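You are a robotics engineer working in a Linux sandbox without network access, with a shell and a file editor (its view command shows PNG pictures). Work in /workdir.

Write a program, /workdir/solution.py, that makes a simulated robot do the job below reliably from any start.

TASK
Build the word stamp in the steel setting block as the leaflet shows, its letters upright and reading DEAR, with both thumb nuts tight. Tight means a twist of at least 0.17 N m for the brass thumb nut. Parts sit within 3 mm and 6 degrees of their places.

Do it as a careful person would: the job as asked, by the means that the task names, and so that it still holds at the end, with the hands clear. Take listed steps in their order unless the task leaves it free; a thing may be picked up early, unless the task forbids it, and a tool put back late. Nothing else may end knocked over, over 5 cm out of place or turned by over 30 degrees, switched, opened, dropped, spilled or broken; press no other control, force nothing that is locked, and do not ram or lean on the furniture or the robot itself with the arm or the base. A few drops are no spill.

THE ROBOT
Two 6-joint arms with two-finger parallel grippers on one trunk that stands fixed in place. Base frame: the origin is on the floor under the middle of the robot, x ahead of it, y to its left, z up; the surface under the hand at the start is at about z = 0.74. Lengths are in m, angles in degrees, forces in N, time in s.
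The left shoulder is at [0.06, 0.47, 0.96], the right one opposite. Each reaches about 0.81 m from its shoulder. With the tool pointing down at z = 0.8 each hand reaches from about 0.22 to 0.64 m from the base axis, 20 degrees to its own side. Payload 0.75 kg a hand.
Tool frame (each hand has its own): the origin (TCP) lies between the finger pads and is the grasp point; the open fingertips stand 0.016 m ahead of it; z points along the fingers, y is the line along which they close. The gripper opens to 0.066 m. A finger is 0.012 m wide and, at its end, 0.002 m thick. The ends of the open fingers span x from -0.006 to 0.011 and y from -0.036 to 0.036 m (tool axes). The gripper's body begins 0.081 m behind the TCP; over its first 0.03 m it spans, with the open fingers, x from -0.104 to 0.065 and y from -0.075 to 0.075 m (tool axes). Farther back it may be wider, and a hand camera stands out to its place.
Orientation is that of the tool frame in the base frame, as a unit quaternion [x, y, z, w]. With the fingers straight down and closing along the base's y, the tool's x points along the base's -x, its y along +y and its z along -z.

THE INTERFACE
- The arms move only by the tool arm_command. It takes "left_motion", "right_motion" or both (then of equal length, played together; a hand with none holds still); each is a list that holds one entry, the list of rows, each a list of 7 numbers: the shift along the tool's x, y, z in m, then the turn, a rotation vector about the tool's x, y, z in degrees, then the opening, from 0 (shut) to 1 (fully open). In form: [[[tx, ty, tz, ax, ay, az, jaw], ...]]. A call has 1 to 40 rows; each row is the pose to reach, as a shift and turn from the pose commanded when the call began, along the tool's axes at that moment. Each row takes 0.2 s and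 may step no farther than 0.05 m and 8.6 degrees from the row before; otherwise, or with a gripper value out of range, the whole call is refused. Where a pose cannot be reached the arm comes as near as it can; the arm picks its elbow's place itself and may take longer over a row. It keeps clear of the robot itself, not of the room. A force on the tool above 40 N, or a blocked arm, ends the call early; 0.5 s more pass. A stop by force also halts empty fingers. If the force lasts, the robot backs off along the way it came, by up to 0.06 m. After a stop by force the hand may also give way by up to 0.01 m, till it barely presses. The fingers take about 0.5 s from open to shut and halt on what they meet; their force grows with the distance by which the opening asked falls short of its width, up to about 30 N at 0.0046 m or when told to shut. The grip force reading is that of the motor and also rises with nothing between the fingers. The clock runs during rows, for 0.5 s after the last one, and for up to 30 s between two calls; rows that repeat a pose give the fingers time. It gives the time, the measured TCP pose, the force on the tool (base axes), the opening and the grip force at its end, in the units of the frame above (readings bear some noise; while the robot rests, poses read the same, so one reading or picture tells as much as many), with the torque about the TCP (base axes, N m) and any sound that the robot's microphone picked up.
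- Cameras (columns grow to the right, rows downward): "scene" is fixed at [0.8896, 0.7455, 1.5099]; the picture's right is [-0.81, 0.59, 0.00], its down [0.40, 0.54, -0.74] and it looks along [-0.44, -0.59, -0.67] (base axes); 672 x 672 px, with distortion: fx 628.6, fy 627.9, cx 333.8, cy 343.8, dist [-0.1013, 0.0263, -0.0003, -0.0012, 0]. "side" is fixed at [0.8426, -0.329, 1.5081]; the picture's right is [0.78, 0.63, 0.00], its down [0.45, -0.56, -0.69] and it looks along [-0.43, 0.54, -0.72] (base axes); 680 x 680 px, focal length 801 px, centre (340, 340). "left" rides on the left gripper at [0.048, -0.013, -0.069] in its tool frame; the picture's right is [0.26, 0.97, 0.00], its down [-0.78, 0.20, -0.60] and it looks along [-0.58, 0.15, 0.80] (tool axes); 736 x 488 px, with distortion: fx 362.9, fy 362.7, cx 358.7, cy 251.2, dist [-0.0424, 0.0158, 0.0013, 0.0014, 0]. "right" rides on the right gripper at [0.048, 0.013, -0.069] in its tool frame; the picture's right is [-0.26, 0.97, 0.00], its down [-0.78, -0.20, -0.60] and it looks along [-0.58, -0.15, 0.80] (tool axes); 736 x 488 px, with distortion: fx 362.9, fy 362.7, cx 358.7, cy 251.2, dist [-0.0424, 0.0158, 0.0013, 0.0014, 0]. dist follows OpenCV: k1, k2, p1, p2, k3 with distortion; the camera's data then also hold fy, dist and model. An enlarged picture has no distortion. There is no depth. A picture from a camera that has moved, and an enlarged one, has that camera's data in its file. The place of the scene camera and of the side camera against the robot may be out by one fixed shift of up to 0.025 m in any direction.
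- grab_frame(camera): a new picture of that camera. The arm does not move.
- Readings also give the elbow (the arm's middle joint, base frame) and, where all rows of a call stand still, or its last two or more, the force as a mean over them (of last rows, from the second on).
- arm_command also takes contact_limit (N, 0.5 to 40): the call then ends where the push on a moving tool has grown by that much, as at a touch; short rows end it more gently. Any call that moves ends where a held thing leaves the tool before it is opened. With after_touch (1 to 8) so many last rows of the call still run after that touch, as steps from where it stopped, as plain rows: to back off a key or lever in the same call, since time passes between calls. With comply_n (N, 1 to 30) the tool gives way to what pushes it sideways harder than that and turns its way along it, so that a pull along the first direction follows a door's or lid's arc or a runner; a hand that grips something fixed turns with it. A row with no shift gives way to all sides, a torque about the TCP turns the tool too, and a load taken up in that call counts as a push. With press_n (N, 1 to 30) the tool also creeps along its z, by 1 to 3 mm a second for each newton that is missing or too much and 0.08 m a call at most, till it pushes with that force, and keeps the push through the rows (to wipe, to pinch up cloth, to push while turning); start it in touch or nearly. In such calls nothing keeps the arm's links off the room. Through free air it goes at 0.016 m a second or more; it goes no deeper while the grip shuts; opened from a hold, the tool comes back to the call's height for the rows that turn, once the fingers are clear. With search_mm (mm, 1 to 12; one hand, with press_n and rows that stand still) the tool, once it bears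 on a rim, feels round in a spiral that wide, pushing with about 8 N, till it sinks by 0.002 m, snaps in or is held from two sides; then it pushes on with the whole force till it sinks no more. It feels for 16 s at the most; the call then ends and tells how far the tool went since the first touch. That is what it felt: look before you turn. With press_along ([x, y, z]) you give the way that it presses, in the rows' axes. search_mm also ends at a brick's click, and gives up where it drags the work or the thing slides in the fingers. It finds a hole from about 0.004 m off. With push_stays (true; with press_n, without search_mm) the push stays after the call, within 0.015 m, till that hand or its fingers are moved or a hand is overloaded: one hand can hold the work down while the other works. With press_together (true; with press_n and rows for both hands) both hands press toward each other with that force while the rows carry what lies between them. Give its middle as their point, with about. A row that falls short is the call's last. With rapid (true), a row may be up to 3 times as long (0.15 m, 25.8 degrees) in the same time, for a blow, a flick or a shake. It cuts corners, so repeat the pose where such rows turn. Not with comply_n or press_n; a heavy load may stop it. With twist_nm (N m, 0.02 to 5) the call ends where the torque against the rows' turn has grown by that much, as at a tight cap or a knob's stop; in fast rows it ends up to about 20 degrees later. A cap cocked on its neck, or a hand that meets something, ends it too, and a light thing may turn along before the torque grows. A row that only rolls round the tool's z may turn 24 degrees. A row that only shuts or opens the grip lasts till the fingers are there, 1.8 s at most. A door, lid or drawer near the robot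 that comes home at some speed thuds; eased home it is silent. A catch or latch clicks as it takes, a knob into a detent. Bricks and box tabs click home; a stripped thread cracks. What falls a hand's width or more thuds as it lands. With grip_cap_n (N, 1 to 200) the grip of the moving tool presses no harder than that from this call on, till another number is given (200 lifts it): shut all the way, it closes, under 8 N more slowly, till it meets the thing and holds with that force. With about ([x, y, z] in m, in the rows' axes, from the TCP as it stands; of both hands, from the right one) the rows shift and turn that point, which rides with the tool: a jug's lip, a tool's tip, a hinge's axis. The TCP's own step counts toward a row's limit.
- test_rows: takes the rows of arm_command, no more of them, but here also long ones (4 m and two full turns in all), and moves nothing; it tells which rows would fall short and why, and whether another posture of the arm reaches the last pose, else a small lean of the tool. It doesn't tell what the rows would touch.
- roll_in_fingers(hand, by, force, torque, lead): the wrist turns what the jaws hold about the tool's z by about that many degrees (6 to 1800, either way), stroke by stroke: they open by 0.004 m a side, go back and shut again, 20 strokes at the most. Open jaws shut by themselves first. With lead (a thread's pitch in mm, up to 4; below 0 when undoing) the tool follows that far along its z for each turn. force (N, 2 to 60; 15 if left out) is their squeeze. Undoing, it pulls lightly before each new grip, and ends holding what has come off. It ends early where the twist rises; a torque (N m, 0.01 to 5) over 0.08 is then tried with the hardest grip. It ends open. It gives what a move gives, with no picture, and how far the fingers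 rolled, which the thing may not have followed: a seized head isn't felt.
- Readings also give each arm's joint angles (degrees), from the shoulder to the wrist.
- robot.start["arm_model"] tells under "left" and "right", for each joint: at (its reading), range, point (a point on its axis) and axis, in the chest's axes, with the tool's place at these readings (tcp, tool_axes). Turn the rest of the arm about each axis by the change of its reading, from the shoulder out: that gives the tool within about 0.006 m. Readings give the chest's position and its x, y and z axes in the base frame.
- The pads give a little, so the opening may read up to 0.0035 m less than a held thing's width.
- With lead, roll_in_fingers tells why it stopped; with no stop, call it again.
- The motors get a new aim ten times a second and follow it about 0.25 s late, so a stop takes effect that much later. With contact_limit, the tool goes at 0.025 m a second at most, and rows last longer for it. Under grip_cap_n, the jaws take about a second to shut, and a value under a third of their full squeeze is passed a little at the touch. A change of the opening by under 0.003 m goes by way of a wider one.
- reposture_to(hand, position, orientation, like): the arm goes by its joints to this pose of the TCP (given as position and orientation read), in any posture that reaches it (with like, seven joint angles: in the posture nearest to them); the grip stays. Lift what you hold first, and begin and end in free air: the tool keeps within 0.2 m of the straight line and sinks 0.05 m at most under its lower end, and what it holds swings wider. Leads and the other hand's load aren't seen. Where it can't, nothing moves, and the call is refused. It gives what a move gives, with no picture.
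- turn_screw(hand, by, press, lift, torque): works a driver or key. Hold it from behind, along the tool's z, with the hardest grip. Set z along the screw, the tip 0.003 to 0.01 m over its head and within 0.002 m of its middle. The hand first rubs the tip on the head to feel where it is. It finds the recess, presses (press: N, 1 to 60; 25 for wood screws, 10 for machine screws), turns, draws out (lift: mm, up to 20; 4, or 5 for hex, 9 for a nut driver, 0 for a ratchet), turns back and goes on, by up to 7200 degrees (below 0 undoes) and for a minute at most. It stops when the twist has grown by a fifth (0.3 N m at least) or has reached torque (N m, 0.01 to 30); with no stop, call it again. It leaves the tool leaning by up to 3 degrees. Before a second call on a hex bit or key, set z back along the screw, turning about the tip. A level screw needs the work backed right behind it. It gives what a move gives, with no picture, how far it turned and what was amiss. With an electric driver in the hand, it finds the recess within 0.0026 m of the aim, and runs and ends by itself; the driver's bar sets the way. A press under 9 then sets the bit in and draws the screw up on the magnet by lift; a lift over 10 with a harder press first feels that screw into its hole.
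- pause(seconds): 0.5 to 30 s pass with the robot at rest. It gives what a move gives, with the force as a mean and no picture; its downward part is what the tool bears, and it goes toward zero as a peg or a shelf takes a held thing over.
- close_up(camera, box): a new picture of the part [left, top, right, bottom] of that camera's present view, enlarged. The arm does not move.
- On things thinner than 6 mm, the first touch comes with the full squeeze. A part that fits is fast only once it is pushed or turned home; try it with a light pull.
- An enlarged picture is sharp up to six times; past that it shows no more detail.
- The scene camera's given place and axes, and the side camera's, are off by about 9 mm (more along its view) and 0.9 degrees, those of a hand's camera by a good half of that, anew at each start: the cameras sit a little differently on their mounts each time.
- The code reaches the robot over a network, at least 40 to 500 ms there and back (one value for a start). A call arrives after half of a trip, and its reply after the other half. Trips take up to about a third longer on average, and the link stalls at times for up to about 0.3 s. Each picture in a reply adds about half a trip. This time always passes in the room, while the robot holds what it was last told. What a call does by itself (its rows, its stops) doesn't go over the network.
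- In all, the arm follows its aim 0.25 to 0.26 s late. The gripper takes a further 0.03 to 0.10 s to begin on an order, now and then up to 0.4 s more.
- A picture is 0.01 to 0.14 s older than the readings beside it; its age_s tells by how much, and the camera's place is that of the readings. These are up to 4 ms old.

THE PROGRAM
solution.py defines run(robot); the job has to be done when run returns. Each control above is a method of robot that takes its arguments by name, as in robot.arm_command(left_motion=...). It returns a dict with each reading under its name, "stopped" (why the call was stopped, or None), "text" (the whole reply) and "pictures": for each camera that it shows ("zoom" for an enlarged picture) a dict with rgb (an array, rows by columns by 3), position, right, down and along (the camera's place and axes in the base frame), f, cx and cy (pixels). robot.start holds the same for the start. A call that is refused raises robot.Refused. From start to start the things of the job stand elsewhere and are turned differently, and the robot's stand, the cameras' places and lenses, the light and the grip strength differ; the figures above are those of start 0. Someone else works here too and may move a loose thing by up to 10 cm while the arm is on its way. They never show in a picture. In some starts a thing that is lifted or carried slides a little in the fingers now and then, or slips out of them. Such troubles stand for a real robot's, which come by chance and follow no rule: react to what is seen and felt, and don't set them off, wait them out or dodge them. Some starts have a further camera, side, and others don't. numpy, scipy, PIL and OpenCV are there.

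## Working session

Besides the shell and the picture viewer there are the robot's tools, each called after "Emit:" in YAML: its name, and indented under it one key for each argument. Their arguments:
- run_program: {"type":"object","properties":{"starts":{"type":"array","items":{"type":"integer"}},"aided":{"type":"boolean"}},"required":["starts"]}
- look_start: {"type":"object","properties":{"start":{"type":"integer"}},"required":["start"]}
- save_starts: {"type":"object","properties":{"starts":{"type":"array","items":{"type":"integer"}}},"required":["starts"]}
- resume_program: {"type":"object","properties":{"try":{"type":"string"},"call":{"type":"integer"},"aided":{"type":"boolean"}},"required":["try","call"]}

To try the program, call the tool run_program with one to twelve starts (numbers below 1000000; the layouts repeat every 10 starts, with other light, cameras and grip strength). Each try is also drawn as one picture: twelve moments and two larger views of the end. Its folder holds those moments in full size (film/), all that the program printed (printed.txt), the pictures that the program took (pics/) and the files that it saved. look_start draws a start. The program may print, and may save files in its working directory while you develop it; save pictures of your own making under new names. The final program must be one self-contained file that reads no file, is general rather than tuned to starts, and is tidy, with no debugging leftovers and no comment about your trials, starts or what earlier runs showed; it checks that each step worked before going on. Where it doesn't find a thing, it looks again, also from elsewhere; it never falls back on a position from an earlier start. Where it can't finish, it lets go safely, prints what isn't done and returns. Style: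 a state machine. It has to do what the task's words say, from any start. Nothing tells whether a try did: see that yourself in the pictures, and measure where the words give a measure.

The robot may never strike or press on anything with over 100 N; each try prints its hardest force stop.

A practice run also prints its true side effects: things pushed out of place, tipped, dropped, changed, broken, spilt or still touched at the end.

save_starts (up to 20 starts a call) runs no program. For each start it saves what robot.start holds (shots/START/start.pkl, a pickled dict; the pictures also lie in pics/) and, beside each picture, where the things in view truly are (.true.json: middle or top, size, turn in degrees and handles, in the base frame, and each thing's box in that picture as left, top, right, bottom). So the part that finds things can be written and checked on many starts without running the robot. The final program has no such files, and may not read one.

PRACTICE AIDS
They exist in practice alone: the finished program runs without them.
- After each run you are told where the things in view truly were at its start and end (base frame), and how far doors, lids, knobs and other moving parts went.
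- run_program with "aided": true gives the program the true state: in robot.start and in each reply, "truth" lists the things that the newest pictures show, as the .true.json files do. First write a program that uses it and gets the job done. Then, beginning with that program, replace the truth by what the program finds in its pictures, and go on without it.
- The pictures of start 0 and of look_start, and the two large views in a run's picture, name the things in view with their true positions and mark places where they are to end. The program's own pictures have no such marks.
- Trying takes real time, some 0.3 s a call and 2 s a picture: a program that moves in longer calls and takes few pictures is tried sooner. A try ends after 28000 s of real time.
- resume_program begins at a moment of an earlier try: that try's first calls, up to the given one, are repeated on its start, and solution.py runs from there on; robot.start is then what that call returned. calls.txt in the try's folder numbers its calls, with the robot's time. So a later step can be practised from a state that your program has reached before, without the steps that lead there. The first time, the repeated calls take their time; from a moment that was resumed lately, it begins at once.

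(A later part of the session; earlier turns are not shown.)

```bash
cd /workdir && cat src/a_geom.py src/b_vision.py src/c_kin.py
```

```text
import copy
import enum
import itertools

import cv2
import numpy as np
from scipy.spatial import ConvexHull
from scipy.spatial.transform import Rotation

MM = 1e-3
UP = np.array([0.0, 0.0, 1.0])


# ---------------------------------------------------------------- geometry

def pose(rot=None, at=(0, 0, 0)):
    out = np.eye(4)
    if rot is not None:
        out[:3, :3] = rot
    out[:3, 3] = at
    return out


def shift(x=0.0, y=0.0, z=0.0):
    return pose(None, (x, y, z))


def rotation(vector):
    return cv2.Rodrigues(np.asarray(vector, float))[0]


def rotvec(rot):
    return Rotation.from_matrix(rot[:3, :3]).as_rotvec()


def turn(axis, degrees):
    return pose(rotation(np.eye(3)['xyz'.index(axis)] * np.radians(degrees)))


def inv(t):
    return pose(t[:3, :3].T, -t[:3, :3].T @ t[:3, 3])


def apply(t, points):
    return np.asarray(points, float) @ t[:3, :3].T + t[:3, 3]


def unit(v):
    v = np.asarray(v, float)
    return v / np.maximum(np.linalg.norm(v, axis=-1, keepdims=True), 1e-12)


def wrap(degrees, period=360.0):
    return (degrees + period / 2) % period - period / 2


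def yaw_of(t):
    return np.degrees(np.arctan2(t[1, 0] - t[0, 1], t[0, 0] + t[1, 1]))


def angle_between(a, b):
    return np.degrees(np.arccos(np.clip(unit(a) @ unit(b), -1, 1)))


def swing(a, b):
    """The smallest rotation that takes direction a to direction b."""
    axis = np.cross(unit(a), unit(b))
    return rotation(unit(axis) * np.radians(angle_between(a, b)))


def step_of(t):
    """A pose as six numbers: shift and rotation vector."""
    return np.r_[t[:3, 3], rotvec(t)]


def pose_of(step):
    return pose(rotation(step[3:]), step[:3])


def adjoint(t):
    """Carries a small shift and turn from the frame t into the frame that t is given in."""
    rot = t[:3, :3]
    return np.block([[rot, np.cross(t[:3, 3], rot.T).T], [np.zeros((3, 3)), rot]])


def spread(mm, degrees):
    """The covariance of a pose from its standard errors along and about the three axes."""
    return np.diag(np.r_[np.ones(3) * mm * MM, np.ones(3) * np.radians(degrees)] ** 2)


class Solid:
    """A convex body."""

    BEVELS = unit([d for d in itertools.product((-2, -1, 0, 1, 2), repeat=3) if 2 in np.abs(d)])

    def __init__(self, points):
        self.points = np.asarray(points, float)
        self.low, self.high = self.points.min(axis=0), self.points.max(axis=0)
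        self.planes = np.unique(np.round(ConvexHull(self.points).equations, 6), axis=0)
        self.fence = np.vstack([self.planes, np.c_[self.BEVELS, -(self.points @ self.BEVELS.T).max(axis=0)]])

    def distance(self, points):
        return (points @ self.fence[:, :3].T + self.fence[:, 3]).max(axis=-1)

    def hides(self, eye, points, margin):
        """Which of the points lie behind the body, grown by margin, as seen from eye."""
        at_eye = self.planes[:, :3] @ eye + self.planes[:, 3] - margin
        rate = self.planes[:, :3] @ (points - eye).T + 1e-12
        cross = -at_eye[:, None] / rate
        return np.where(rate < 0, cross, 0).max(axis=0) < np.where(rate > 0, np.minimum(cross, 1), 1).min(axis=0)


def hull(points):
    return Solid(np.array(points, float) * MM)


def box(x0, x1, y0, y1, z0, z1):
    return hull(list(itertools.product((x0, x1), (y0, y1), (z0, z1))))


def drum(x, *rings):
    """An upright round body at x through rings (z, radius)."""
    around = np.linspace(0, 2 * np.pi, 12, endpoint=False)
    return hull([(x + r * np.cos(a), r * np.sin(a), z) for z, r in rings for a in around])


def outline(corners, z):
    """The closed chain of edges through corners (x, y) at height z."""
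    points = [(x, y, z) for x, y in corners]
    return [(points[i - 1], points[i]) for i in range(len(points))]


def rectangle(length, width, z, x=0.0):
    return outline([(x + i * length / 2, j * width / 2) for i, j in ((-1, -1), (1, -1), (1, 1), (-1, 1))], z)


def uprights(length, width, z0, z1):
    return [((i * length / 2, j * width / 2, z0), (i * length / 2, j * width / 2, z1))
            for i in (-1, 1) for j in (-1, 1)]


class Shape:
    """What a camera can see of a part, given in mm, with the origin in the middle of its foot.

    lines: straight edges; rings: level circles (x, z, radius); rods: upright round bodies whose
    flanks show (x, radius, z0, z1); balls: (z, radius); solids: convex bodies that hide edges.
    """

    def __init__(self, lines=(), rings=(), rods=(), balls=(), solids=()):
        self.lines = np.array(lines, float).reshape(-1, 2, 3) * MM
        self.rings, self.rods, self.balls = (np.array(v, float) * MM for v in (rings, rods, balls))
        self.solids = list(solids)

    def pieces(self, eye, length):
        """The edges as seen from eye, cut into pieces of about this length: middles and half spans."""
        lines = list(self.lines)
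        for x, radius, z0, z1 in self.rods:
            toward = eye[:2] - (x, 0)
            opening = np.arccos(min(1.0, radius / max(np.linalg.norm(toward), 1e-9)))
            for a in np.arctan2(toward[1], toward[0]) + np.array([opening, -opening]):
                lines.append(np.array([(x + radius * np.cos(a), radius * np.sin(a), z) for z in (z0, z1)]))
        circles = [(np.array([x, 0, z]), radius, np.eye(3)[0], np.eye(3)[1]) for x, z, radius in self.rings]
        for z, radius in self.balls:
            toward = eye - (0, 0, z)
            sine = radius / np.linalg.norm(toward)
            across = unit(np.cross(toward, (0.3, 0.9, 0.1)))
            circles.append(((0, 0, z) + toward * sine ** 2, radius * np.sqrt(1 - sine ** 2),
                            across, np.cross(unit(toward), across)))
        middles, spans = [], []
        for a, b in lines:
            count = max(1, int(round(np.linalg.norm(b - a) / length)))
            middles.append(a + (b - a) * ((np.arange(count) + 0.5) / count)[:, None])
            spans.append(np.tile((b - a) / count * 0.36, (count, 1)))
        for centre, radius, e1, e2 in circles:
            count = max(10, int(round(2 * np.pi * radius / length)))
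            a = np.linspace(0, 2 * np.pi, count, endpoint=False)[:, None]
            middles.append(centre + radius * (np.cos(a) * e1 + np.sin(a) * e2))
            spans.append(radius * min(0.12, 2.2 / count) * (np.cos(a) * e2 - np.sin(a) * e1))
        return np.vstack(middles), np.vstack(spans)


# ---------------------------------------------------------------- pictures and edge fitting

class Picture:
    """One picture with its lens. Points are given in the camera's own frame."""

    def __init__(self, data):
        self.rgb = np.asarray(data['rgb'], np.float32)
        self.height, self.width = self.rgb.shape[:2]
        self.f = np.array([data['f'], data.get('fy', data['f'])], float)
        self.centre = np.array([data['cx'], data['cy']], float) - 0.5
        self.dist = np.array(data.get('dist', np.zeros(5)), float)
        axes = np.array([data['right'], data['down'], data['along']], float).T
        self.given = pose(Rotation.from_matrix(axes).as_matrix(), data['position'])
        self.smooth = cv2.GaussianBlur(self.rgb, (0, 0), 0.6)

    def pixels(self, points):
        depth = np.maximum(points[..., 2], 1e-4)
        x, y = points[..., 0] / depth, points[..., 1] / depth
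        k1, k2, p1, p2, k3 = self.dist.tolist()
        r2 = np.minimum(x * x + y * y, 2.5)
        gain = 1 + r2 * (k1 + r2 * (k2 + r2 * k3))
        u = x * gain + 2 * p1 * x * y + p2 * (r2 + 2 * x * x)
        v = y * gain + 2 * p2 * x * y + p1 * (r2 + 2 * y * y)
        return np.stack([u, v], axis=-1) * self.f + self.centre

    def rays(self, pixels):
        lens = np.array([[self.f[0], 0, self.centre[0]], [0, self.f[1], self.centre[1]], [0, 0, 1]])
        flat = cv2.undistortPoints(np.asarray(pixels, float).reshape(-1, 1, 2), lens, self.dist)[:, 0]
        return np.c_[flat, np.ones(len(flat))]

    def inside(self, pixels, margin=3):
        u, v = pixels[..., 0], pixels[..., 1]
        return (u > margin) & (u < self.width - 1 - margin) & (v > margin) & (v < self.height - 1 - margin)

    def sample(self, pixels, image=None):
        grid = np.asarray(pixels, np.float32)
        flat = grid.reshape(grid.shape[0], -1, 2)
        image = self.smooth if image is None else image
        out = cv2.remap(image, flat, None, cv2.INTER_LINEAR, borderMode=cv2.BORDER_REPLICATE)
        return out.reshape(grid.shape[:-1] + image.shape[2:])


def directions(image, blur):
    """For each pixel the direction of its edge as a doubled angle, of length 1 on a clear edge."""
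    soft = cv2.GaussianBlur(image, (0, 0), max(0.6, blur / 2))
    add = np.ones((1, 3))
    gain = (max(1.0, blur / 1.5) / 4 / (25 + 0.12 * cv2.transform(soft, add))) ** 2
    gx, gy = cv2.Sobel(soft, -1, 1, 0), cv2.Sobel(soft, -1, 0, 1)
    xx, yy, xy = (cv2.transform(a * b, add) * gain for a, b in ((gx, gx), (gy, gy), (gx, gy)))
    total = xx + yy + 0.04
    return cv2.GaussianBlur(cv2.merge([(xx - yy) / total, 2 * xy / total]), (0, 0), blur)


def doubled(along):
    """The doubled angle of the normal to edges that run along these directions."""
    t = unit(along)
    return np.c_[t[:, 1] ** 2 - t[:, 0] ** 2, -2 * t[:, 0] * t[:, 1]]


def unhidden(points, bodies):
    """Which points (camera frame) are behind none of bodies: (solids, pose in the camera, margin)."""
    seen = points[:, 2] > 0.01
    for solids, place, margin in bodies:
        back = inv(place)
        local = apply(back, points)
        for solid in solids:
            seen &= ~solid.hides(back[:3, 3], local, margin)
    return seen


class Edges:
    """The visible edge pieces of a shape at a guessed pose, and the steps in the picture near each."""

    def __init__(self, picture, shape, place, others, reach, piece_px=11):
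        self.picture = picture
        eye = inv(place)[:3, 3]
        length = np.clip(piece_px * np.linalg.norm(eye - (0, 0, 0.015)) / picture.f[0], 1.5 * MM, 8 * MM)
        self.length = length
        middles, spans = shape.pieces(eye, length)
        facing = unhidden(apply(place, middles), [(shape.solids, place, -0.3 * MM)])
        self.possible = facing.sum()
        ends = [apply(place, middles + k * spans) for k in (-1, 1)]
        first, last = picture.pixels(ends[0]), picture.pixels(ends[1])
        keep = picture.inside(first) & picture.inside(last) & (np.linalg.norm(last - first, axis=1) > 1.5)
        keep &= facing & unhidden(ends[0], others) & unhidden(ends[1], others)
        self.index = np.flatnonzero(keep)
        self.points = middles[keep]
        self.count = len(self.points)
        if not self.count:
            return
        self.origin = picture.pixels(apply(place, self.points))
        self.half = half = (last - first)[keep] / 2
        self.normal = unit(half[:, ::-1] * (1, -1))
        self.offsets = np.arange(-reach, reach + 0.25, 0.5)
        wide = np.arange(-reach - 1, reach + 1.25, 0.5)
        grid = (self.origin[:, None, None] + wide[None, :, None, None] * self.normal[:, None, None]
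                + np.linspace(-1, 1, 7)[None, None, :, None] * half[:, None, None])
        profile = picture.sample(grid).mean(axis=2)
        step = np.linalg.norm(profile[:, 4:] - profile[:, :-4], axis=2)
        self.step = step / (25 + 0.35 * (profile[:, 4:] + profile[:, :-4]).mean(axis=2) / 2)
        middle, before, after = self.step[:, 1:-1], self.step[:, :-2], self.step[:, 2:]
        peak = (middle > before) & (middle >= after) & (middle > 0.08)
        self.strength = np.where(peak, middle / (middle + 0.35), 0)
        bend = np.minimum(before - 2 * middle + after, -1e-6)
        self.peaks = self.offsets[1:-1] + 0.5 * np.clip(0.5 * (before - after) / bend, -1, 1)

    def moved(self, points):
        """How far along their normals the pieces lie from where they were sought (camera frame)."""
        return ((self.picture.pixels(points) - self.origin) * self.normal).sum(axis=-1)

    def rates(self, place):
        """Pixels along the normals for each of the six small moves of the shape in its own frame."""
        now = self.moved(apply(place, self.points))
        return np.stack([(self.moved(apply(place @ pose_of(d), self.points)) - now) / 1e-5
                         for d in np.eye(6) * 1e-5], axis=1), now

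    def match(self, now, sigma):
        """For each piece the way to the likeliest step in the picture, and its weight."""
        gap = self.peaks - now[:, None]
        score = self.strength / (1 + (gap / sigma) ** 2) ** 2
        best = score.argmax(axis=1)
        rows = np.arange(self.count)
        return gap[rows, best], score[rows, best]


def hunt(picture, shape, place, cov, others):
    """The pose near place whose edges lie best on the picture's, from a cloud of tries that shrinks."""
    edges = Edges(picture, shape, place, others, 2, piece_px=9)
    if edges.count < 8:
        return place
    pick = np.linspace(0, edges.count - 1, min(edges.count, 140)).astype(int)
    points, normals, origin = edges.points[pick], doubled(edges.half[pick]), edges.origin[pick]
    root = np.linalg.cholesky(cov)
    levers = np.array([((d[:3] + np.cross(d[3:], points)) @ place[:3, :3].T).ravel() for d in np.eye(6)])

    def project(tries):
        moved = (tries @ root.T @ levers).reshape(len(tries), -1, 3) + apply(place, points)
        return picture.pixels(moved.astype(np.float32))

    random = np.random.default_rng(0)
    tries = np.vstack([np.zeros(6), random.standard_normal((3000, 6)) * 1.3])
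    scatter = np.sqrt(((project(tries[:100]) - origin) ** 2).sum(axis=2).mean())
    width = 1.3
    while scatter > 2.5:
        field = directions(picture.rgb, min(max(1.0, scatter / 6), 6.0))
        pixels = project(tries)
        found = picture.sample(pixels, field) * picture.inside(pixels)[..., None]
        score = found.reshape(len(tries), -1) @ normals.ravel() / len(points)
        best = tries[np.argsort(0.002 * (tries ** 2).sum(axis=1) - score)[:30]]
        scatter, width = scatter / 2.2, width / 2.2
        tries = np.vstack([best, np.repeat(best, 50, axis=0) + random.standard_normal((1500, 6)) * width])
    return place @ pose_of(root @ tries[0])


class Sight:
    """The pose of a shape in a picture, fitted to its edges from start under a prior (place, cov).

    score is the share of its visible edges that were found, share how much of it is in view. The
    picture alone asks for the move d from self.place that makes d'.info.d / 2 - pull.d smallest.
    """

    def __init__(self, picture, shape, place, cov, start, others):
        self.place, self.score, self.share, self.count = start, 0.0, 0.0, 0
        firmness = np.linalg.inv(cov)
        for reach, sigma in ((9, 3.5), (6, 2.0), (4, 1.0), (3, 0.8)):
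            edges = Edges(picture, shape, self.place, others, reach)
            if edges.count < 8:
                return
            rates, now = edges.rates(self.place)
            off, move = step_of(inv(place) @ self.place), np.zeros(6)
            for _ in range(5):
                gap, weight = edges.match(now + rates @ move, sigma)
                self.info = rates.T @ (rates * weight[:, None]) * 3
                ask = rates.T @ (weight * gap) * 3 - firmness @ (off + move)
                move += np.linalg.solve(self.info + firmness, ask)
            self.place = self.place @ pose_of(move)
        self.pull = firmness @ (off + move)
        self.score = np.mean((np.abs(gap) < 1.2) & (weight > 0.1))
        self.count, self.share = edges.count, edges.count / edges.possible


def scan(picture, look, table, bounds, others, keep):
    """Likely poses (camera frame) of a part that stands on the plane table, within bounds of it.

    The picture is laid flat at the height of the part's face, and the face's edges are tried there.
    """
    middles, spans = look.shape.pieces(np.array([0.0, 0.0, 1.0]), look.grain * MM)
    flat = (np.abs(middles[:, 2] - look.face * MM) < 1.5 * MM) & (spans[:, 2] == 0)
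    grain = look.grain * MM
    middles, spans = middles[flat, :2] / grain, spans[flat, :2]
    half = int(np.linalg.norm(middles, axis=1).max()) + 2
    xs, ys = (np.arange(low - half * grain, high + half * grain, grain) for low, high in bounds)
    grid = apply(table, np.dstack([*np.meshgrid(xs, ys), np.full((len(ys), len(xs)), look.face * MM)]))
    pixels = picture.pixels(grid)
    seen = picture.inside(pixels) & (grid[..., 2] > 0.4 * np.linalg.norm(grid, axis=2))
    sparse = grid[::4, ::4]
    free = unhidden(sparse.reshape(-1, 3), others).reshape(sparse.shape[:2]).astype(np.uint8)
    seen &= cv2.resize(cv2.erode(free, None), None, fx=4, fy=4)[:len(ys), :len(xs)] > 0
    if not seen.any():
        return []
    rows, columns = np.nonzero(seen)
    top, left = max(rows.min() - 2 * half, 0), max(columns.min() - 2 * half, 0)
    crop = np.s_[top:rows.max() + 2 * half + 1, left:columns.max() + 2 * half + 1]
    shrink = grain * picture.f[0] / np.median(np.linalg.norm(grid[seen], axis=1))
    source = cv2.GaussianBlur(picture.rgb, (0, 0), max(0.3, 0.4 * shrink))
    field = directions(picture.sample(pixels[crop], source), 0.8) * seen[crop][..., None]
    best = best_yaw = None
    for yaw in look.yaws:
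        rot = turn('z', yaw)[:2, :2]
        cells = np.rint(middles @ rot.T).astype(int) + half
        stencil = np.zeros((2 * half + 1, 2 * half + 1, 2), np.float32)
        np.add.at(stencil, (cells[:, 1], cells[:, 0]), doubled(spans @ rot.T))
        response = cv2.matchTemplate(field, stencil, cv2.TM_CCORR) / len(cells)
        if best is None:
            best, best_yaw = response, np.zeros(response.shape)
        best_yaw[response > best] = yaw
        best = np.maximum(best, response)
    found = []
    while len(found) < keep and best.max() > look.faintest:
        row, column = np.unravel_index(best.argmax(), best.shape)
        found.append(table @ shift(xs[left + column + half], ys[top + row + half]) @ turn('z', best_yaw[row, column]))
        cv2.circle(best, (int(column), int(row)), int(0.012 / grain), 0, -1)
    return found


# ---------------------------------------------------------------- kinematics

SIDES = {'left': 1, 'right': -1}
UPPER_ARM, FOREARM, HAND = (0.05967, 0.3), 0.3, 0.1997
STRETCH = np.hypot(*UPPER_ARM) + FOREARM
LIMITS = np.array([(-175, 175), (-104, 70), (2, 178), (-175, 175), (-105, 126), (-175, 175)], float)


def shoulder_of(sign):
    return np.array([0.06, 0.47 * sign, 0.96])


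def links(sign, q):
    """The frames of shoulder, elbow, wrist and tool at joint angles q."""
    shoulder = pose(None, shoulder_of(sign)) @ turn('z', -sign * q[0]) @ turn('y', q[1])
    elbow = shoulder @ shift(UPPER_ARM[0], 0, UPPER_ARM[1]) @ turn('y', q[2] - 90)
    wrist = elbow @ shift(FOREARM) @ turn('x', -sign * q[3]) @ turn('y', q[4])
    return shoulder, elbow, wrist, wrist @ shift(HAND) @ turn('x', -sign * q[5]) @ turn('y', 90)


def tool_at(sign, q):
    return links(sign, q)[3]


def joints_for(sign, tool):
    """The joint angles for a tool pose with the elbow up; a wrist out of reach is drawn in."""
    to_wrist = tool[:3, 3] - HAND * tool[:3, 2] - shoulder_of(sign)
    upper, bend = np.hypot(*UPPER_ARM), np.arctan2(*UPPER_ARM)
    far = min(np.linalg.norm(to_wrist), STRETCH)
    at_shoulder = np.arccos(np.clip((upper ** 2 + far ** 2 - FOREARM ** 2) / (2 * upper * far), -1, 1))
    at_elbow = np.arccos(np.clip((far ** 2 - upper ** 2 - FOREARM ** 2) / (2 * upper * FOREARM), -1, 1))
    q = np.degrees([-sign * np.arctan2(to_wrist[1], to_wrist[0]),
                    np.arctan2(np.hypot(*to_wrist[:2]), to_wrist[2]) - at_shoulder - bend, at_elbow + bend])
    m = inv(turn('z', -sign * q[0]) @ turn('y', q[1] + q[2] - 90)) @ tool @ turn('y', -90)
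    return np.r_[q, np.degrees([-sign * np.arctan2(m[1, 0], -m[2, 0]), np.arccos(np.clip(m[0, 0], -1, 1)),
                                -sign * np.arctan2(m[0, 1], m[0, 2])])]


def jacobian(sign, q):
    """The tool's shift (m) and turn (rad), in base axes, for one radian of each joint."""
    shoulder, elbow, wrist, tool = links(sign, q)
    axes = np.array([-sign * UP, shoulder[:3, 1], elbow[:3, 1], -sign * elbow[:3, 0], wrist[:3, 1], -sign * wrist[:3, 0]])
    points = np.array([f[:3, 3] for f in (shoulder, shoulder, elbow, elbow, wrist, wrist)])
    return np.vstack([np.cross(axes, tool[:3, 3] - points).T, axes.T])


def hanging(at, yaw):
    """The tool pointing down at this place; at yaw 0 its camera looks along the base's x."""
    return pose(None, at) @ turn('z', yaw) @ turn('y', 180)
```

```bash
cd /workdir && cat src/d_parts.py src/e_belief.py
```

```text
# ---------------------------------------------------------------- the parts (mm)

WORD = 'DEAR'
PITCH, STUD_X = 21.5, 54.0
POCKET_FLOOR, FRAME_TOP, STUD_TIP = 10.0, 13.9, 50.0
LETTER_NECK, LETTER_TOP, PLATE_TOP, NUT_TOP = 17.0, 31.0, 9.7, 14.0
LETTER_SEAT = FRAME_TOP - LETTER_NECK
PLATE_SEAT = LETTER_SEAT + LETTER_TOP
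NUT_SEAT = PLATE_SEAT + PLATE_TOP
FINGERTIP = 16.0
FOOT_BAR = [(-6.7, -10.1), (6.7, -10.1), (6.7, -8.55), (-6.7, -8.55)]
GLYPHS = {
    'D': [[(-5.3, 7.8), (-5.3, -5.2), (0.8, -5.2), (2.6, -4.8), (4.2, -3.9), (5.9, -1.7), (6.4, 0.6), (6.2, 3.4),
           (5.0, 5.7), (3.8, 6.8), (1.9, 7.5), (-0.6, 7.8)],
          [(-2.6, 5.8), (-0.1, 5.8), (2.3, 5.0), (3.4, 3.7), (3.8, 1.3), (3.4, -1.0), (1.5, -2.9), (-0.7, -3.2),
           (-2.6, -3.2)]],
    'E': [[(-4.9, 7.8), (-4.9, -5.2), (5.9, -5.2), (5.9, -3.2), (-2.2, -3.2), (-2.2, 0.4), (4.9, 0.4), (4.9, 2.4),
           (-2.2, 2.4), (-2.2, 5.8), (5.5, 5.8), (5.5, 7.8)]],
    'A': [[(-1.5, 7.7), (-6.3, -5.3), (-3.6, -5.3), (-2.4, -2.0), (2.6, -2.0), (3.8, -5.3), (6.5, -5.3), (1.7, 7.7)],
          [(0.1, 5.7), (2.0, 0.0), (-1.8, 0.0)]],
    'R': [[(-5.7, 7.7), (-5.7, -5.3), (-3.0, -5.3), (-3.0, -0.4), (0.3, -0.4), (3.4, -5.3), (6.3, -5.3), (2.9, 0.1),
           (4.9, 1.3), (5.7, 2.7), (5.7, 4.6), (5.0, 6.2), (4.0, 7.0), (2.0, 7.7)],
          [(-3.0, 5.6), (1.9, 5.5), (2.9, 4.5), (2.9, 2.9), (1.7, 1.8), (-3.0, 1.8)]],
}


class Look:
    """How to find one sort of part.

    face: the height of its top face; spots: points on that face; paint(colours, which): whether the
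    colours at those spots that show suit it; period: the turn after which it looks the same; grain
    (mm) and yaw_step: how finely to scan; faintest: the least answer of a scan that is followed up.
    """

    def __init__(self, shape, face, spots, paint, period, grain, yaw_step, faintest):
        self.yaws, self.surest = np.arange(0, period, yaw_step), 0.5
        self.shape, self.face, self.paint = shape, face, paint
        self.spots = np.array([(x, y, face) for x, y in spots]) * MM
        self.period, self.grain, self.yaw_step, self.faintest = period, grain, yaw_step, faintest
        self.corners = np.vstack([solid.points for solid in shape.solids])
        self.size = np.ptp(self.corners[:, :2], axis=0).max()


def grey(colours, _):
    return np.median(np.ptp(colours, axis=1) / (colours.max(axis=1) + 25)) < 0.3


def red(colours, _):
    r, g, b = colours.T + 5
    return np.mean((r > 1.3 * g) & (g - b < 0.15 * (r - b))) > 0.6


def brass(colours, _):
    r, g, b = colours.T + 5
    return np.mean((g - b > 0.55 * (r - b)) & (g < 1.12 * r) & (b < 0.92 * g)) > 0.6


def wall(axis, length, top, bevel, *faces):
    """A wall along axis between two faces (place, inward), whose inward faces are bevelled at the top."""
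    section = [(at - inward * back, z) for at, inward in faces for back, z in ((0, 0), (0, top - 1.3), (bevel, top))]
    return hull([(end, across, z) if axis == 'x' else (across, end, z)
                 for across, z in section for end in (-length / 2, length / 2)])


def block_look():
    lines = (rectangle(160, 62, 16) + rectangle(160, 62, 2.7) + uprights(160, 62, 2.7, 16) + rectangle(133.8, 41.4, 16)
             + rectangle(130.8, 38.8, POCKET_FLOOR) + rectangle(86, 22.8, POCKET_FLOOR))
    solids = [box(-80, 80, -31, 31, 0, POCKET_FLOOR)]
    for end in (-1, 1):
        solids += [wall('x', 160, 16, 1.3, (31 * end, 0), (19.4 * end, -end)),
                   wall('y', 62, 16, 1.5, (80 * end, 0), (65.4 * end, -end))]
    spots = itertools.product(range(-70, 71, 14), (-26, 26))
    return Look(Shape(lines, solids=solids), 16, spots, grey, 180, 2.5, 3, 0.13)


def frame_look():
    lines = rectangle(130, 38, FRAME_TOP) + rectangle(130, 38, 0) + uprights(130, 38, 0, FRAME_TOP)
    for slot in range(4):
        lines += rectangle(16.9, 18.7, FRAME_TOP - 1.3, (slot - 1.5) * PITCH)
    studs = (-STUD_X, STUD_X)
    solids = [wall('y', 38, FRAME_TOP, 0.9, (x - 2.3, -1), (x + 2.3, 1)) for x in (-PITCH, 0, PITCH)]
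    for end in (-1, 1):
        solids += [wall('x', 130, FRAME_TOP, 0.9, (19 * end, 0), (9.35 * end, -end)),
                   wall('y', 38, FRAME_TOP, 0.9, (65 * end, 0), (40.7 * end, -end)),
                   drum(STUD_X * end, (0, 3), (45, 3), (STUD_TIP, 1.2))]
    shape = Shape(lines, rods=[(x, 3, 16, 44) for x in studs], solids=solids)
    return Look(shape, FRAME_TOP, itertools.product(range(-60, 61, 12), (-15, 15)), grey, 180, 2.0, 3, 0.13)


def letter_look(letter):
    lines = (rectangle(19.6, 24, LETTER_TOP) + rectangle(20, 24, LETTER_NECK) + uprights(20, 24, LETTER_NECK, 30)
             + rectangle(16, 17.8, 2.3) + uprights(16, 17.8, 2.3, LETTER_NECK))
    strokes = GLYPHS[letter] + [FOOT_BAR]
    for stroke in strokes:
        lines += outline(stroke, LETTER_TOP)
    spots = list(itertools.product(np.arange(-8, 8.1, 1), np.arange(-10.3, 10, 1)))
    inked = np.array([sum(cv2.pointPolygonTest(np.float32(s), p, False) > 0 for s in strokes) % 2 for p in spots])

    def printed(colours, which):
        light = colours.mean(axis=1)
        return light.std() > 8 and inked[which].std() > 0 and np.corrcoef(light, inked[which])[0, 1] < -0.72

    solids = [box(-10, 10, -12, 12, LETTER_NECK, LETTER_TOP), box(-8, 8, -8.9, 8.9, 0, LETTER_NECK)]
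    return Look(Shape(lines, solids=solids), LETTER_TOP, spots, printed, 360, 1.0, 12, 0.15)


def handle_look():
    lines = rectangle(130, 28, PLATE_TOP) + rectangle(130, 28, 0) + uprights(130, 28, 0, PLATE_TOP)
    knob = drum(0, *[(43.8 + 13.2 * np.sin(a), 13.2 * np.cos(a)) for a in np.radians([-70, -35, 0, 35, 70])])
    shape = Shape(lines, rings=[(x, PLATE_TOP, 3.3) for x in (-STUD_X, STUD_X)], balls=[(43.8, 13.2)],
                  solids=[box(-65, 65, -14, 14, 0, PLATE_TOP), drum(0, (0, 10), (35, 8)), knob])
    return Look(shape, PLATE_TOP, itertools.product(range(-60, 61, 12), (-10, 10)), red, 180, 2.0, 3, 0.13)


def nut_look():
    shape = Shape(rings=[(0, NUT_TOP, 11.95), (0, NUT_TOP, 3.35), (0, 4, 12.4)], rods=[(0, 12.5, 5, 13)],
                  solids=[drum(0, (4, 12.3), (NUT_TOP, 12.0))])
    spots = [(r * np.cos(a), r * np.sin(a)) for r in (6, 9.5) for a in np.radians(np.arange(0, 360, 30))]
    return Look(shape, NUT_TOP, spots, brass, 1, 1.0, 1, 0.2)


def leaflet_look():
    ends = (-200, 200)
    lines = rectangle(400, 194, 4) + [((x, -97, 4), (x, 54.6, 265)) for x in ends]
    board = hull([(x, y + back, z) for x in ends for y, z in ((-97, 4), (54.6, 265)) for back in (0, 2)])
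    props = hull([(x, y, z) for x in (-135, 135) for y, z in ((-94, 4), (85, 4), (25, 205))])
    spots = itertools.product((-190, -175, -160, 160, 175, 190), range(-80, 90, 20))
    look = Look(Shape(lines, solids=[board, props, box(-200, 200, -97, 97, 0, 4)]), 4, spots, grey, 360, 4, 3, 0.05)
    look.yaws, look.surest = np.arange(-120, -59, 3), 0.75
    return look


def fingers_shape(opening):
    """The two fingers in the tool frame at this opening (m)."""
    lines, solids = [], []
    for sign in (-1, 1):
        def at(x, y, z):
            return x, sign * (opening / MM / 2 - 0.15 + y), z

        front, outer, back = at(9, 0, 16), at(9, 1.7, 16), at(-0.9, 0, 16)
        lines += [(front, outer), (front, back), (outer, at(17.5, 18.1, -24)), (back, at(-14.5, 3.7, -24))]
        waist = [at(x, y, -34) for x in (19.6, -18) for y in (4.6, 22.3)]
        root = [at(x, y, z) for x in (29, -27) for y in (6, 27) for z in (-47, -62)]
        solids += [hull([front, outer, back, at(-0.9, 1.7, 16)] + waist), hull(waist + root)]
    return Shape(lines, solids=solids)


class Hold:
    """A way to grip a part: the fingertips reach deep mm past the point at, with this turn and lean."""

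    def __init__(self, at, deep, yaw, lean, width, cost=0.0, final=True):
        self.tool = (shift(*np.multiply(at, MM)) @ turn('z', yaw) @ turn('y', 180 + lean)
                     @ shift(z=(deep - FINGERTIP) * MM))
        self.width, self.cost, self.final = width * MM, cost, final


class Part:
    """A thing of the job. mouth: how far (mm) over its seat it first meets what it goes into."""

    def __init__(self, name, look, holds=(), mouth=0.0):
        self.name, self.look, self.holds, self.mouth = name, look, holds, mouth * MM
        self.bulk, self.berth = look.shape.solids, 0.0

    def __repr__(self):
        return self.name


def make_parts():
    """The block, the frame, the handle, the letters in their order, the two nuts and the leaflet."""
    leans = (0, -10, 10, -20, 20, -30, 30, -40, 40)
    block = Part('setting block', block_look(),
                 [Hold((x, 0, 10), 4, yaw, lean, 62, abs(x) / 60)
                  for x in (0, -25, 25, -50, 50) for yaw in (0, 180) for lean in leans])
    frame = Part('frame', frame_look(),
                 [Hold((x, 0, 10), 3.5, yaw, lean, 38, abs(x) / 25)
                  for x in (0, -20, 20) for yaw in (0, 180) for lean in leans], mouth=16 - POCKET_FLOOR)
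    handle = Part('handle', handle_look(),
                  [Hold((x, 0, 6), 3.5, yaw, lean, 28) for x, yaw in ((-18, 0), (18, 180)) for lean in leans],
                  mouth=STUD_TIP - PLATE_SEAT)
    letter_holds = [Hold((0, 0, 24), 4.5, yaw, lean, 20 if yaw % 180 else 24, final=not yaw % 180)
                    for yaw in (0, 90, 180, 270) for lean in leans]
    letters = [Part('letter ' + letter, letter_look(letter), letter_holds, mouth=FRAME_TOP - LETTER_SEAT)
               for letter in WORD]
    nut, nut_holds = nut_look(), [Hold((0, 0, 9), 4.5, yaw, lean, 25, final=not lean)
                                  for yaw in range(0, 360, 30) for lean in (0, -12, 12, -22, 22, -32, 32)]
    nuts = [Part(name + ' nut', nut, nut_holds, mouth=STUD_TIP - NUT_SEAT) for name in ('first', 'second')]
    leaflet = Part('leaflet', leaflet_look())
    leaflet.bulk = [hull([(x, y, z) for x in (-200, 200) for y, z in ((-99, 0), (97, 0), (97, 4), (55, 266))])]
    leaflet.berth = 4 * MM
    return [block, frame, handle] + letters + nuts + [leaflet]


# ---------------------------------------------------------------- what is known

TABLE_Z = 0.74
TABLE = 'table'
JOINT_DOUBT = np.array([0.7, 0.6, 0.6, 3.0, 3.0, 4.5])
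STAND_DOUBT = spread((5, 5, 3), (0.35, 0.35, 0))
WANDER = spread(0.5, 0.12)
ON_TABLE = spread((40, 40, 0.1), (0.1, 0.1, 20))


class Belief:
    """A Kalman filter over the arms' stands and joint offsets, the hand cameras' mounts and the parts' poses.

    Each arm also has a small pose error, its wander, that fades as the arm moves on. A part rests on
    the table, on another part or in a hand (named by its side), and its pose is kept relative to that.
    """

    def __init__(self, parts):
        keys = list(itertools.product(SIDES, ('stand', 'joints', 'mount', 'wander'))) + [TABLE] + list(parts)
        self.slot = {key: slice(6 * i, 6 * i + 6) for i, key in enumerate(keys)}
        self.x = np.zeros(6 * len(keys))
        self.cov = np.zeros((len(self.x), len(self.x)))
        self.support, self.base, self.joints = {}, {}, {}
        self.reset(TABLE, spread((0, 0, 2), 0))
        for side in SIDES:
            self.reset((side, 'stand'), STAND_DOUBT)
            self.reset((side, 'joints'), np.diag(np.radians(JOINT_DOUBT) ** 2))
            self.reset((side, 'mount'), spread(5, 0.45))
            self.reset((side, 'wander'), WANDER)

    def copy(self):
        twin = copy.copy(self)
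        for name in ('x', 'cov', 'support', 'base', 'joints'):
            setattr(twin, name, getattr(self, name).copy())
        return twin

    def reset(self, key, cov):
        slot = self.slot[key]
        self.x[slot] = self.cov[slot] = self.cov[:, slot] = 0
        self.cov[slot, slot] = cov

    def loosen(self, key, cov):
        self.cov[self.slot[key], self.slot[key]] += cov

    def seat(self, part, support, place, cov):
        """From now on the part rests on support, at place in its frame."""
        self.support[part], self.base[part] = support, place
        self.reset(part, cov)

    def forget(self, part):
        self.support.pop(part, None)

    def knows(self, part):
        return part == TABLE or part in SIDES or (part in self.support and self.knows(self.support[part]))

    def arm_at(self, side, q):
        """Takes note of an arm's joint readings."""
        if side in self.joints:
            way = step_of(inv(tool_at(SIDES[side], self.joints[side])) @ tool_at(SIDES[side], q))
            kept = np.exp(-(np.linalg.norm(way[:3]) + 0.1 * np.linalg.norm(way[3:])) / 0.15)
            slot = self.slot[side, 'wander']
            self.x[slot] *= kept
            self.cov[slot] *= kept
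            self.cov[:, slot] *= kept
            self.cov[slot, slot] += WANDER * (1 - kept ** 2)
        self.joints[side] = q

    def stand(self, side):
        shoulder = shift(*shoulder_of(SIDES[side]))
        return shoulder @ pose_of(self.x[self.slot[side, 'stand']]) @ inv(shoulder)

    def tool(self, side, q):
        """Where the tool truly is at joint readings q."""
        tool = self.stand(side) @ tool_at(SIDES[side], q + np.degrees(self.x[self.slot[side, 'joints']]))
        wander = self.x[self.slot[side, 'wander']]
        return pose(rotation(wander[3:]) @ tool[:3, :3], tool[:3, 3] + wander[:3])

    def readings_for(self, side, tool):
        """The joint readings at which the tool truly has this pose."""
        wander = self.x[self.slot[side, 'wander']]
        plain = inv(self.stand(side)) @ pose(rotation(-wander[3:]) @ tool[:3, :3], tool[:3, 3] - wander[:3])
        return joints_for(SIDES[side], plain) - np.degrees(self.x[self.slot[side, 'joints']])

    def locate(self, key):
        """The pose in the base frame of a hand, a camera, the table or a part, and its rates by the state."""
        if key in SIDES:
            place = self.tool(key, self.joints[key])
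            rates, carry = np.zeros((6, len(self.x))), adjoint(shift(*place[:3, 3]))
            true_q = self.joints[key] + np.degrees(self.x[self.slot[key, 'joints']])
            rates[:, self.slot[key, 'stand']] = adjoint(shift(*shoulder_of(SIDES[key])))
            rates[:, self.slot[key, 'joints']] = carry @ jacobian(SIDES[key], true_q)
            rates[:, self.slot[key, 'wander']] = carry
            return place, rates
        if key == TABLE:
            under, rates = shift(z=TABLE_Z), np.zeros((6, len(self.x)))
        else:
            under, rates = self.locate(self.support[key])
            under = under @ self.base[key]
        step = self.x[self.slot[key]]
        rates[:, self.slot[key]] = adjoint(under @ shift(*step[:3]))
        return under @ pose_of(step), rates

    def place(self, key):
        return self.locate(key)[0]

    def between(self, a, b):
        """The pose of b in the frame of a, and the rates of its small moves in its own frame."""
        (first, first_rates), (second, second_rates) = self.locate(a), self.locate(b)
        return inv(first) @ second, adjoint(inv(second)) @ (second_rates - first_rates)

    def expect(self, a, b):
        place, rates = self.between(a, b)
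        return place, rates @ self.cov @ rates.T

    def learn(self, camera, key, sight, size):
        """Takes in a sight of a thing of this size; tells how surprising it was (chi squared)."""
        eye = inv(sight.place)[:3, 3]
        floor = spread(0.1, np.degrees(0.2 * MM / size))
        floor[:3, :3] += np.outer(eye, eye) * (0.12 * MM / size) ** 2
        soften = np.linalg.inv(np.eye(6) + sight.info @ floor)
        info, pull = soften @ sight.info, soften @ sight.pull
        prior = self.x.copy()
        for _ in range(4):
            place, rates = self.between(camera, key)
            off = step_of(inv(sight.place) @ place) + rates @ (prior - self.x)
            cov = rates @ self.cov @ rates.T
            share = np.linalg.inv(np.eye(6) + info @ cov)
            ask = share @ (pull - info @ off)
            self.x = prior + self.cov @ rates.T @ ask
        gain = self.cov @ rates.T
        self.cov = self.cov - gain @ share @ info @ gain.T
        self.cov = (self.cov + self.cov.T) / 2
        return ask @ (cov + np.linalg.inv(info + np.eye(6))) @ ask
```

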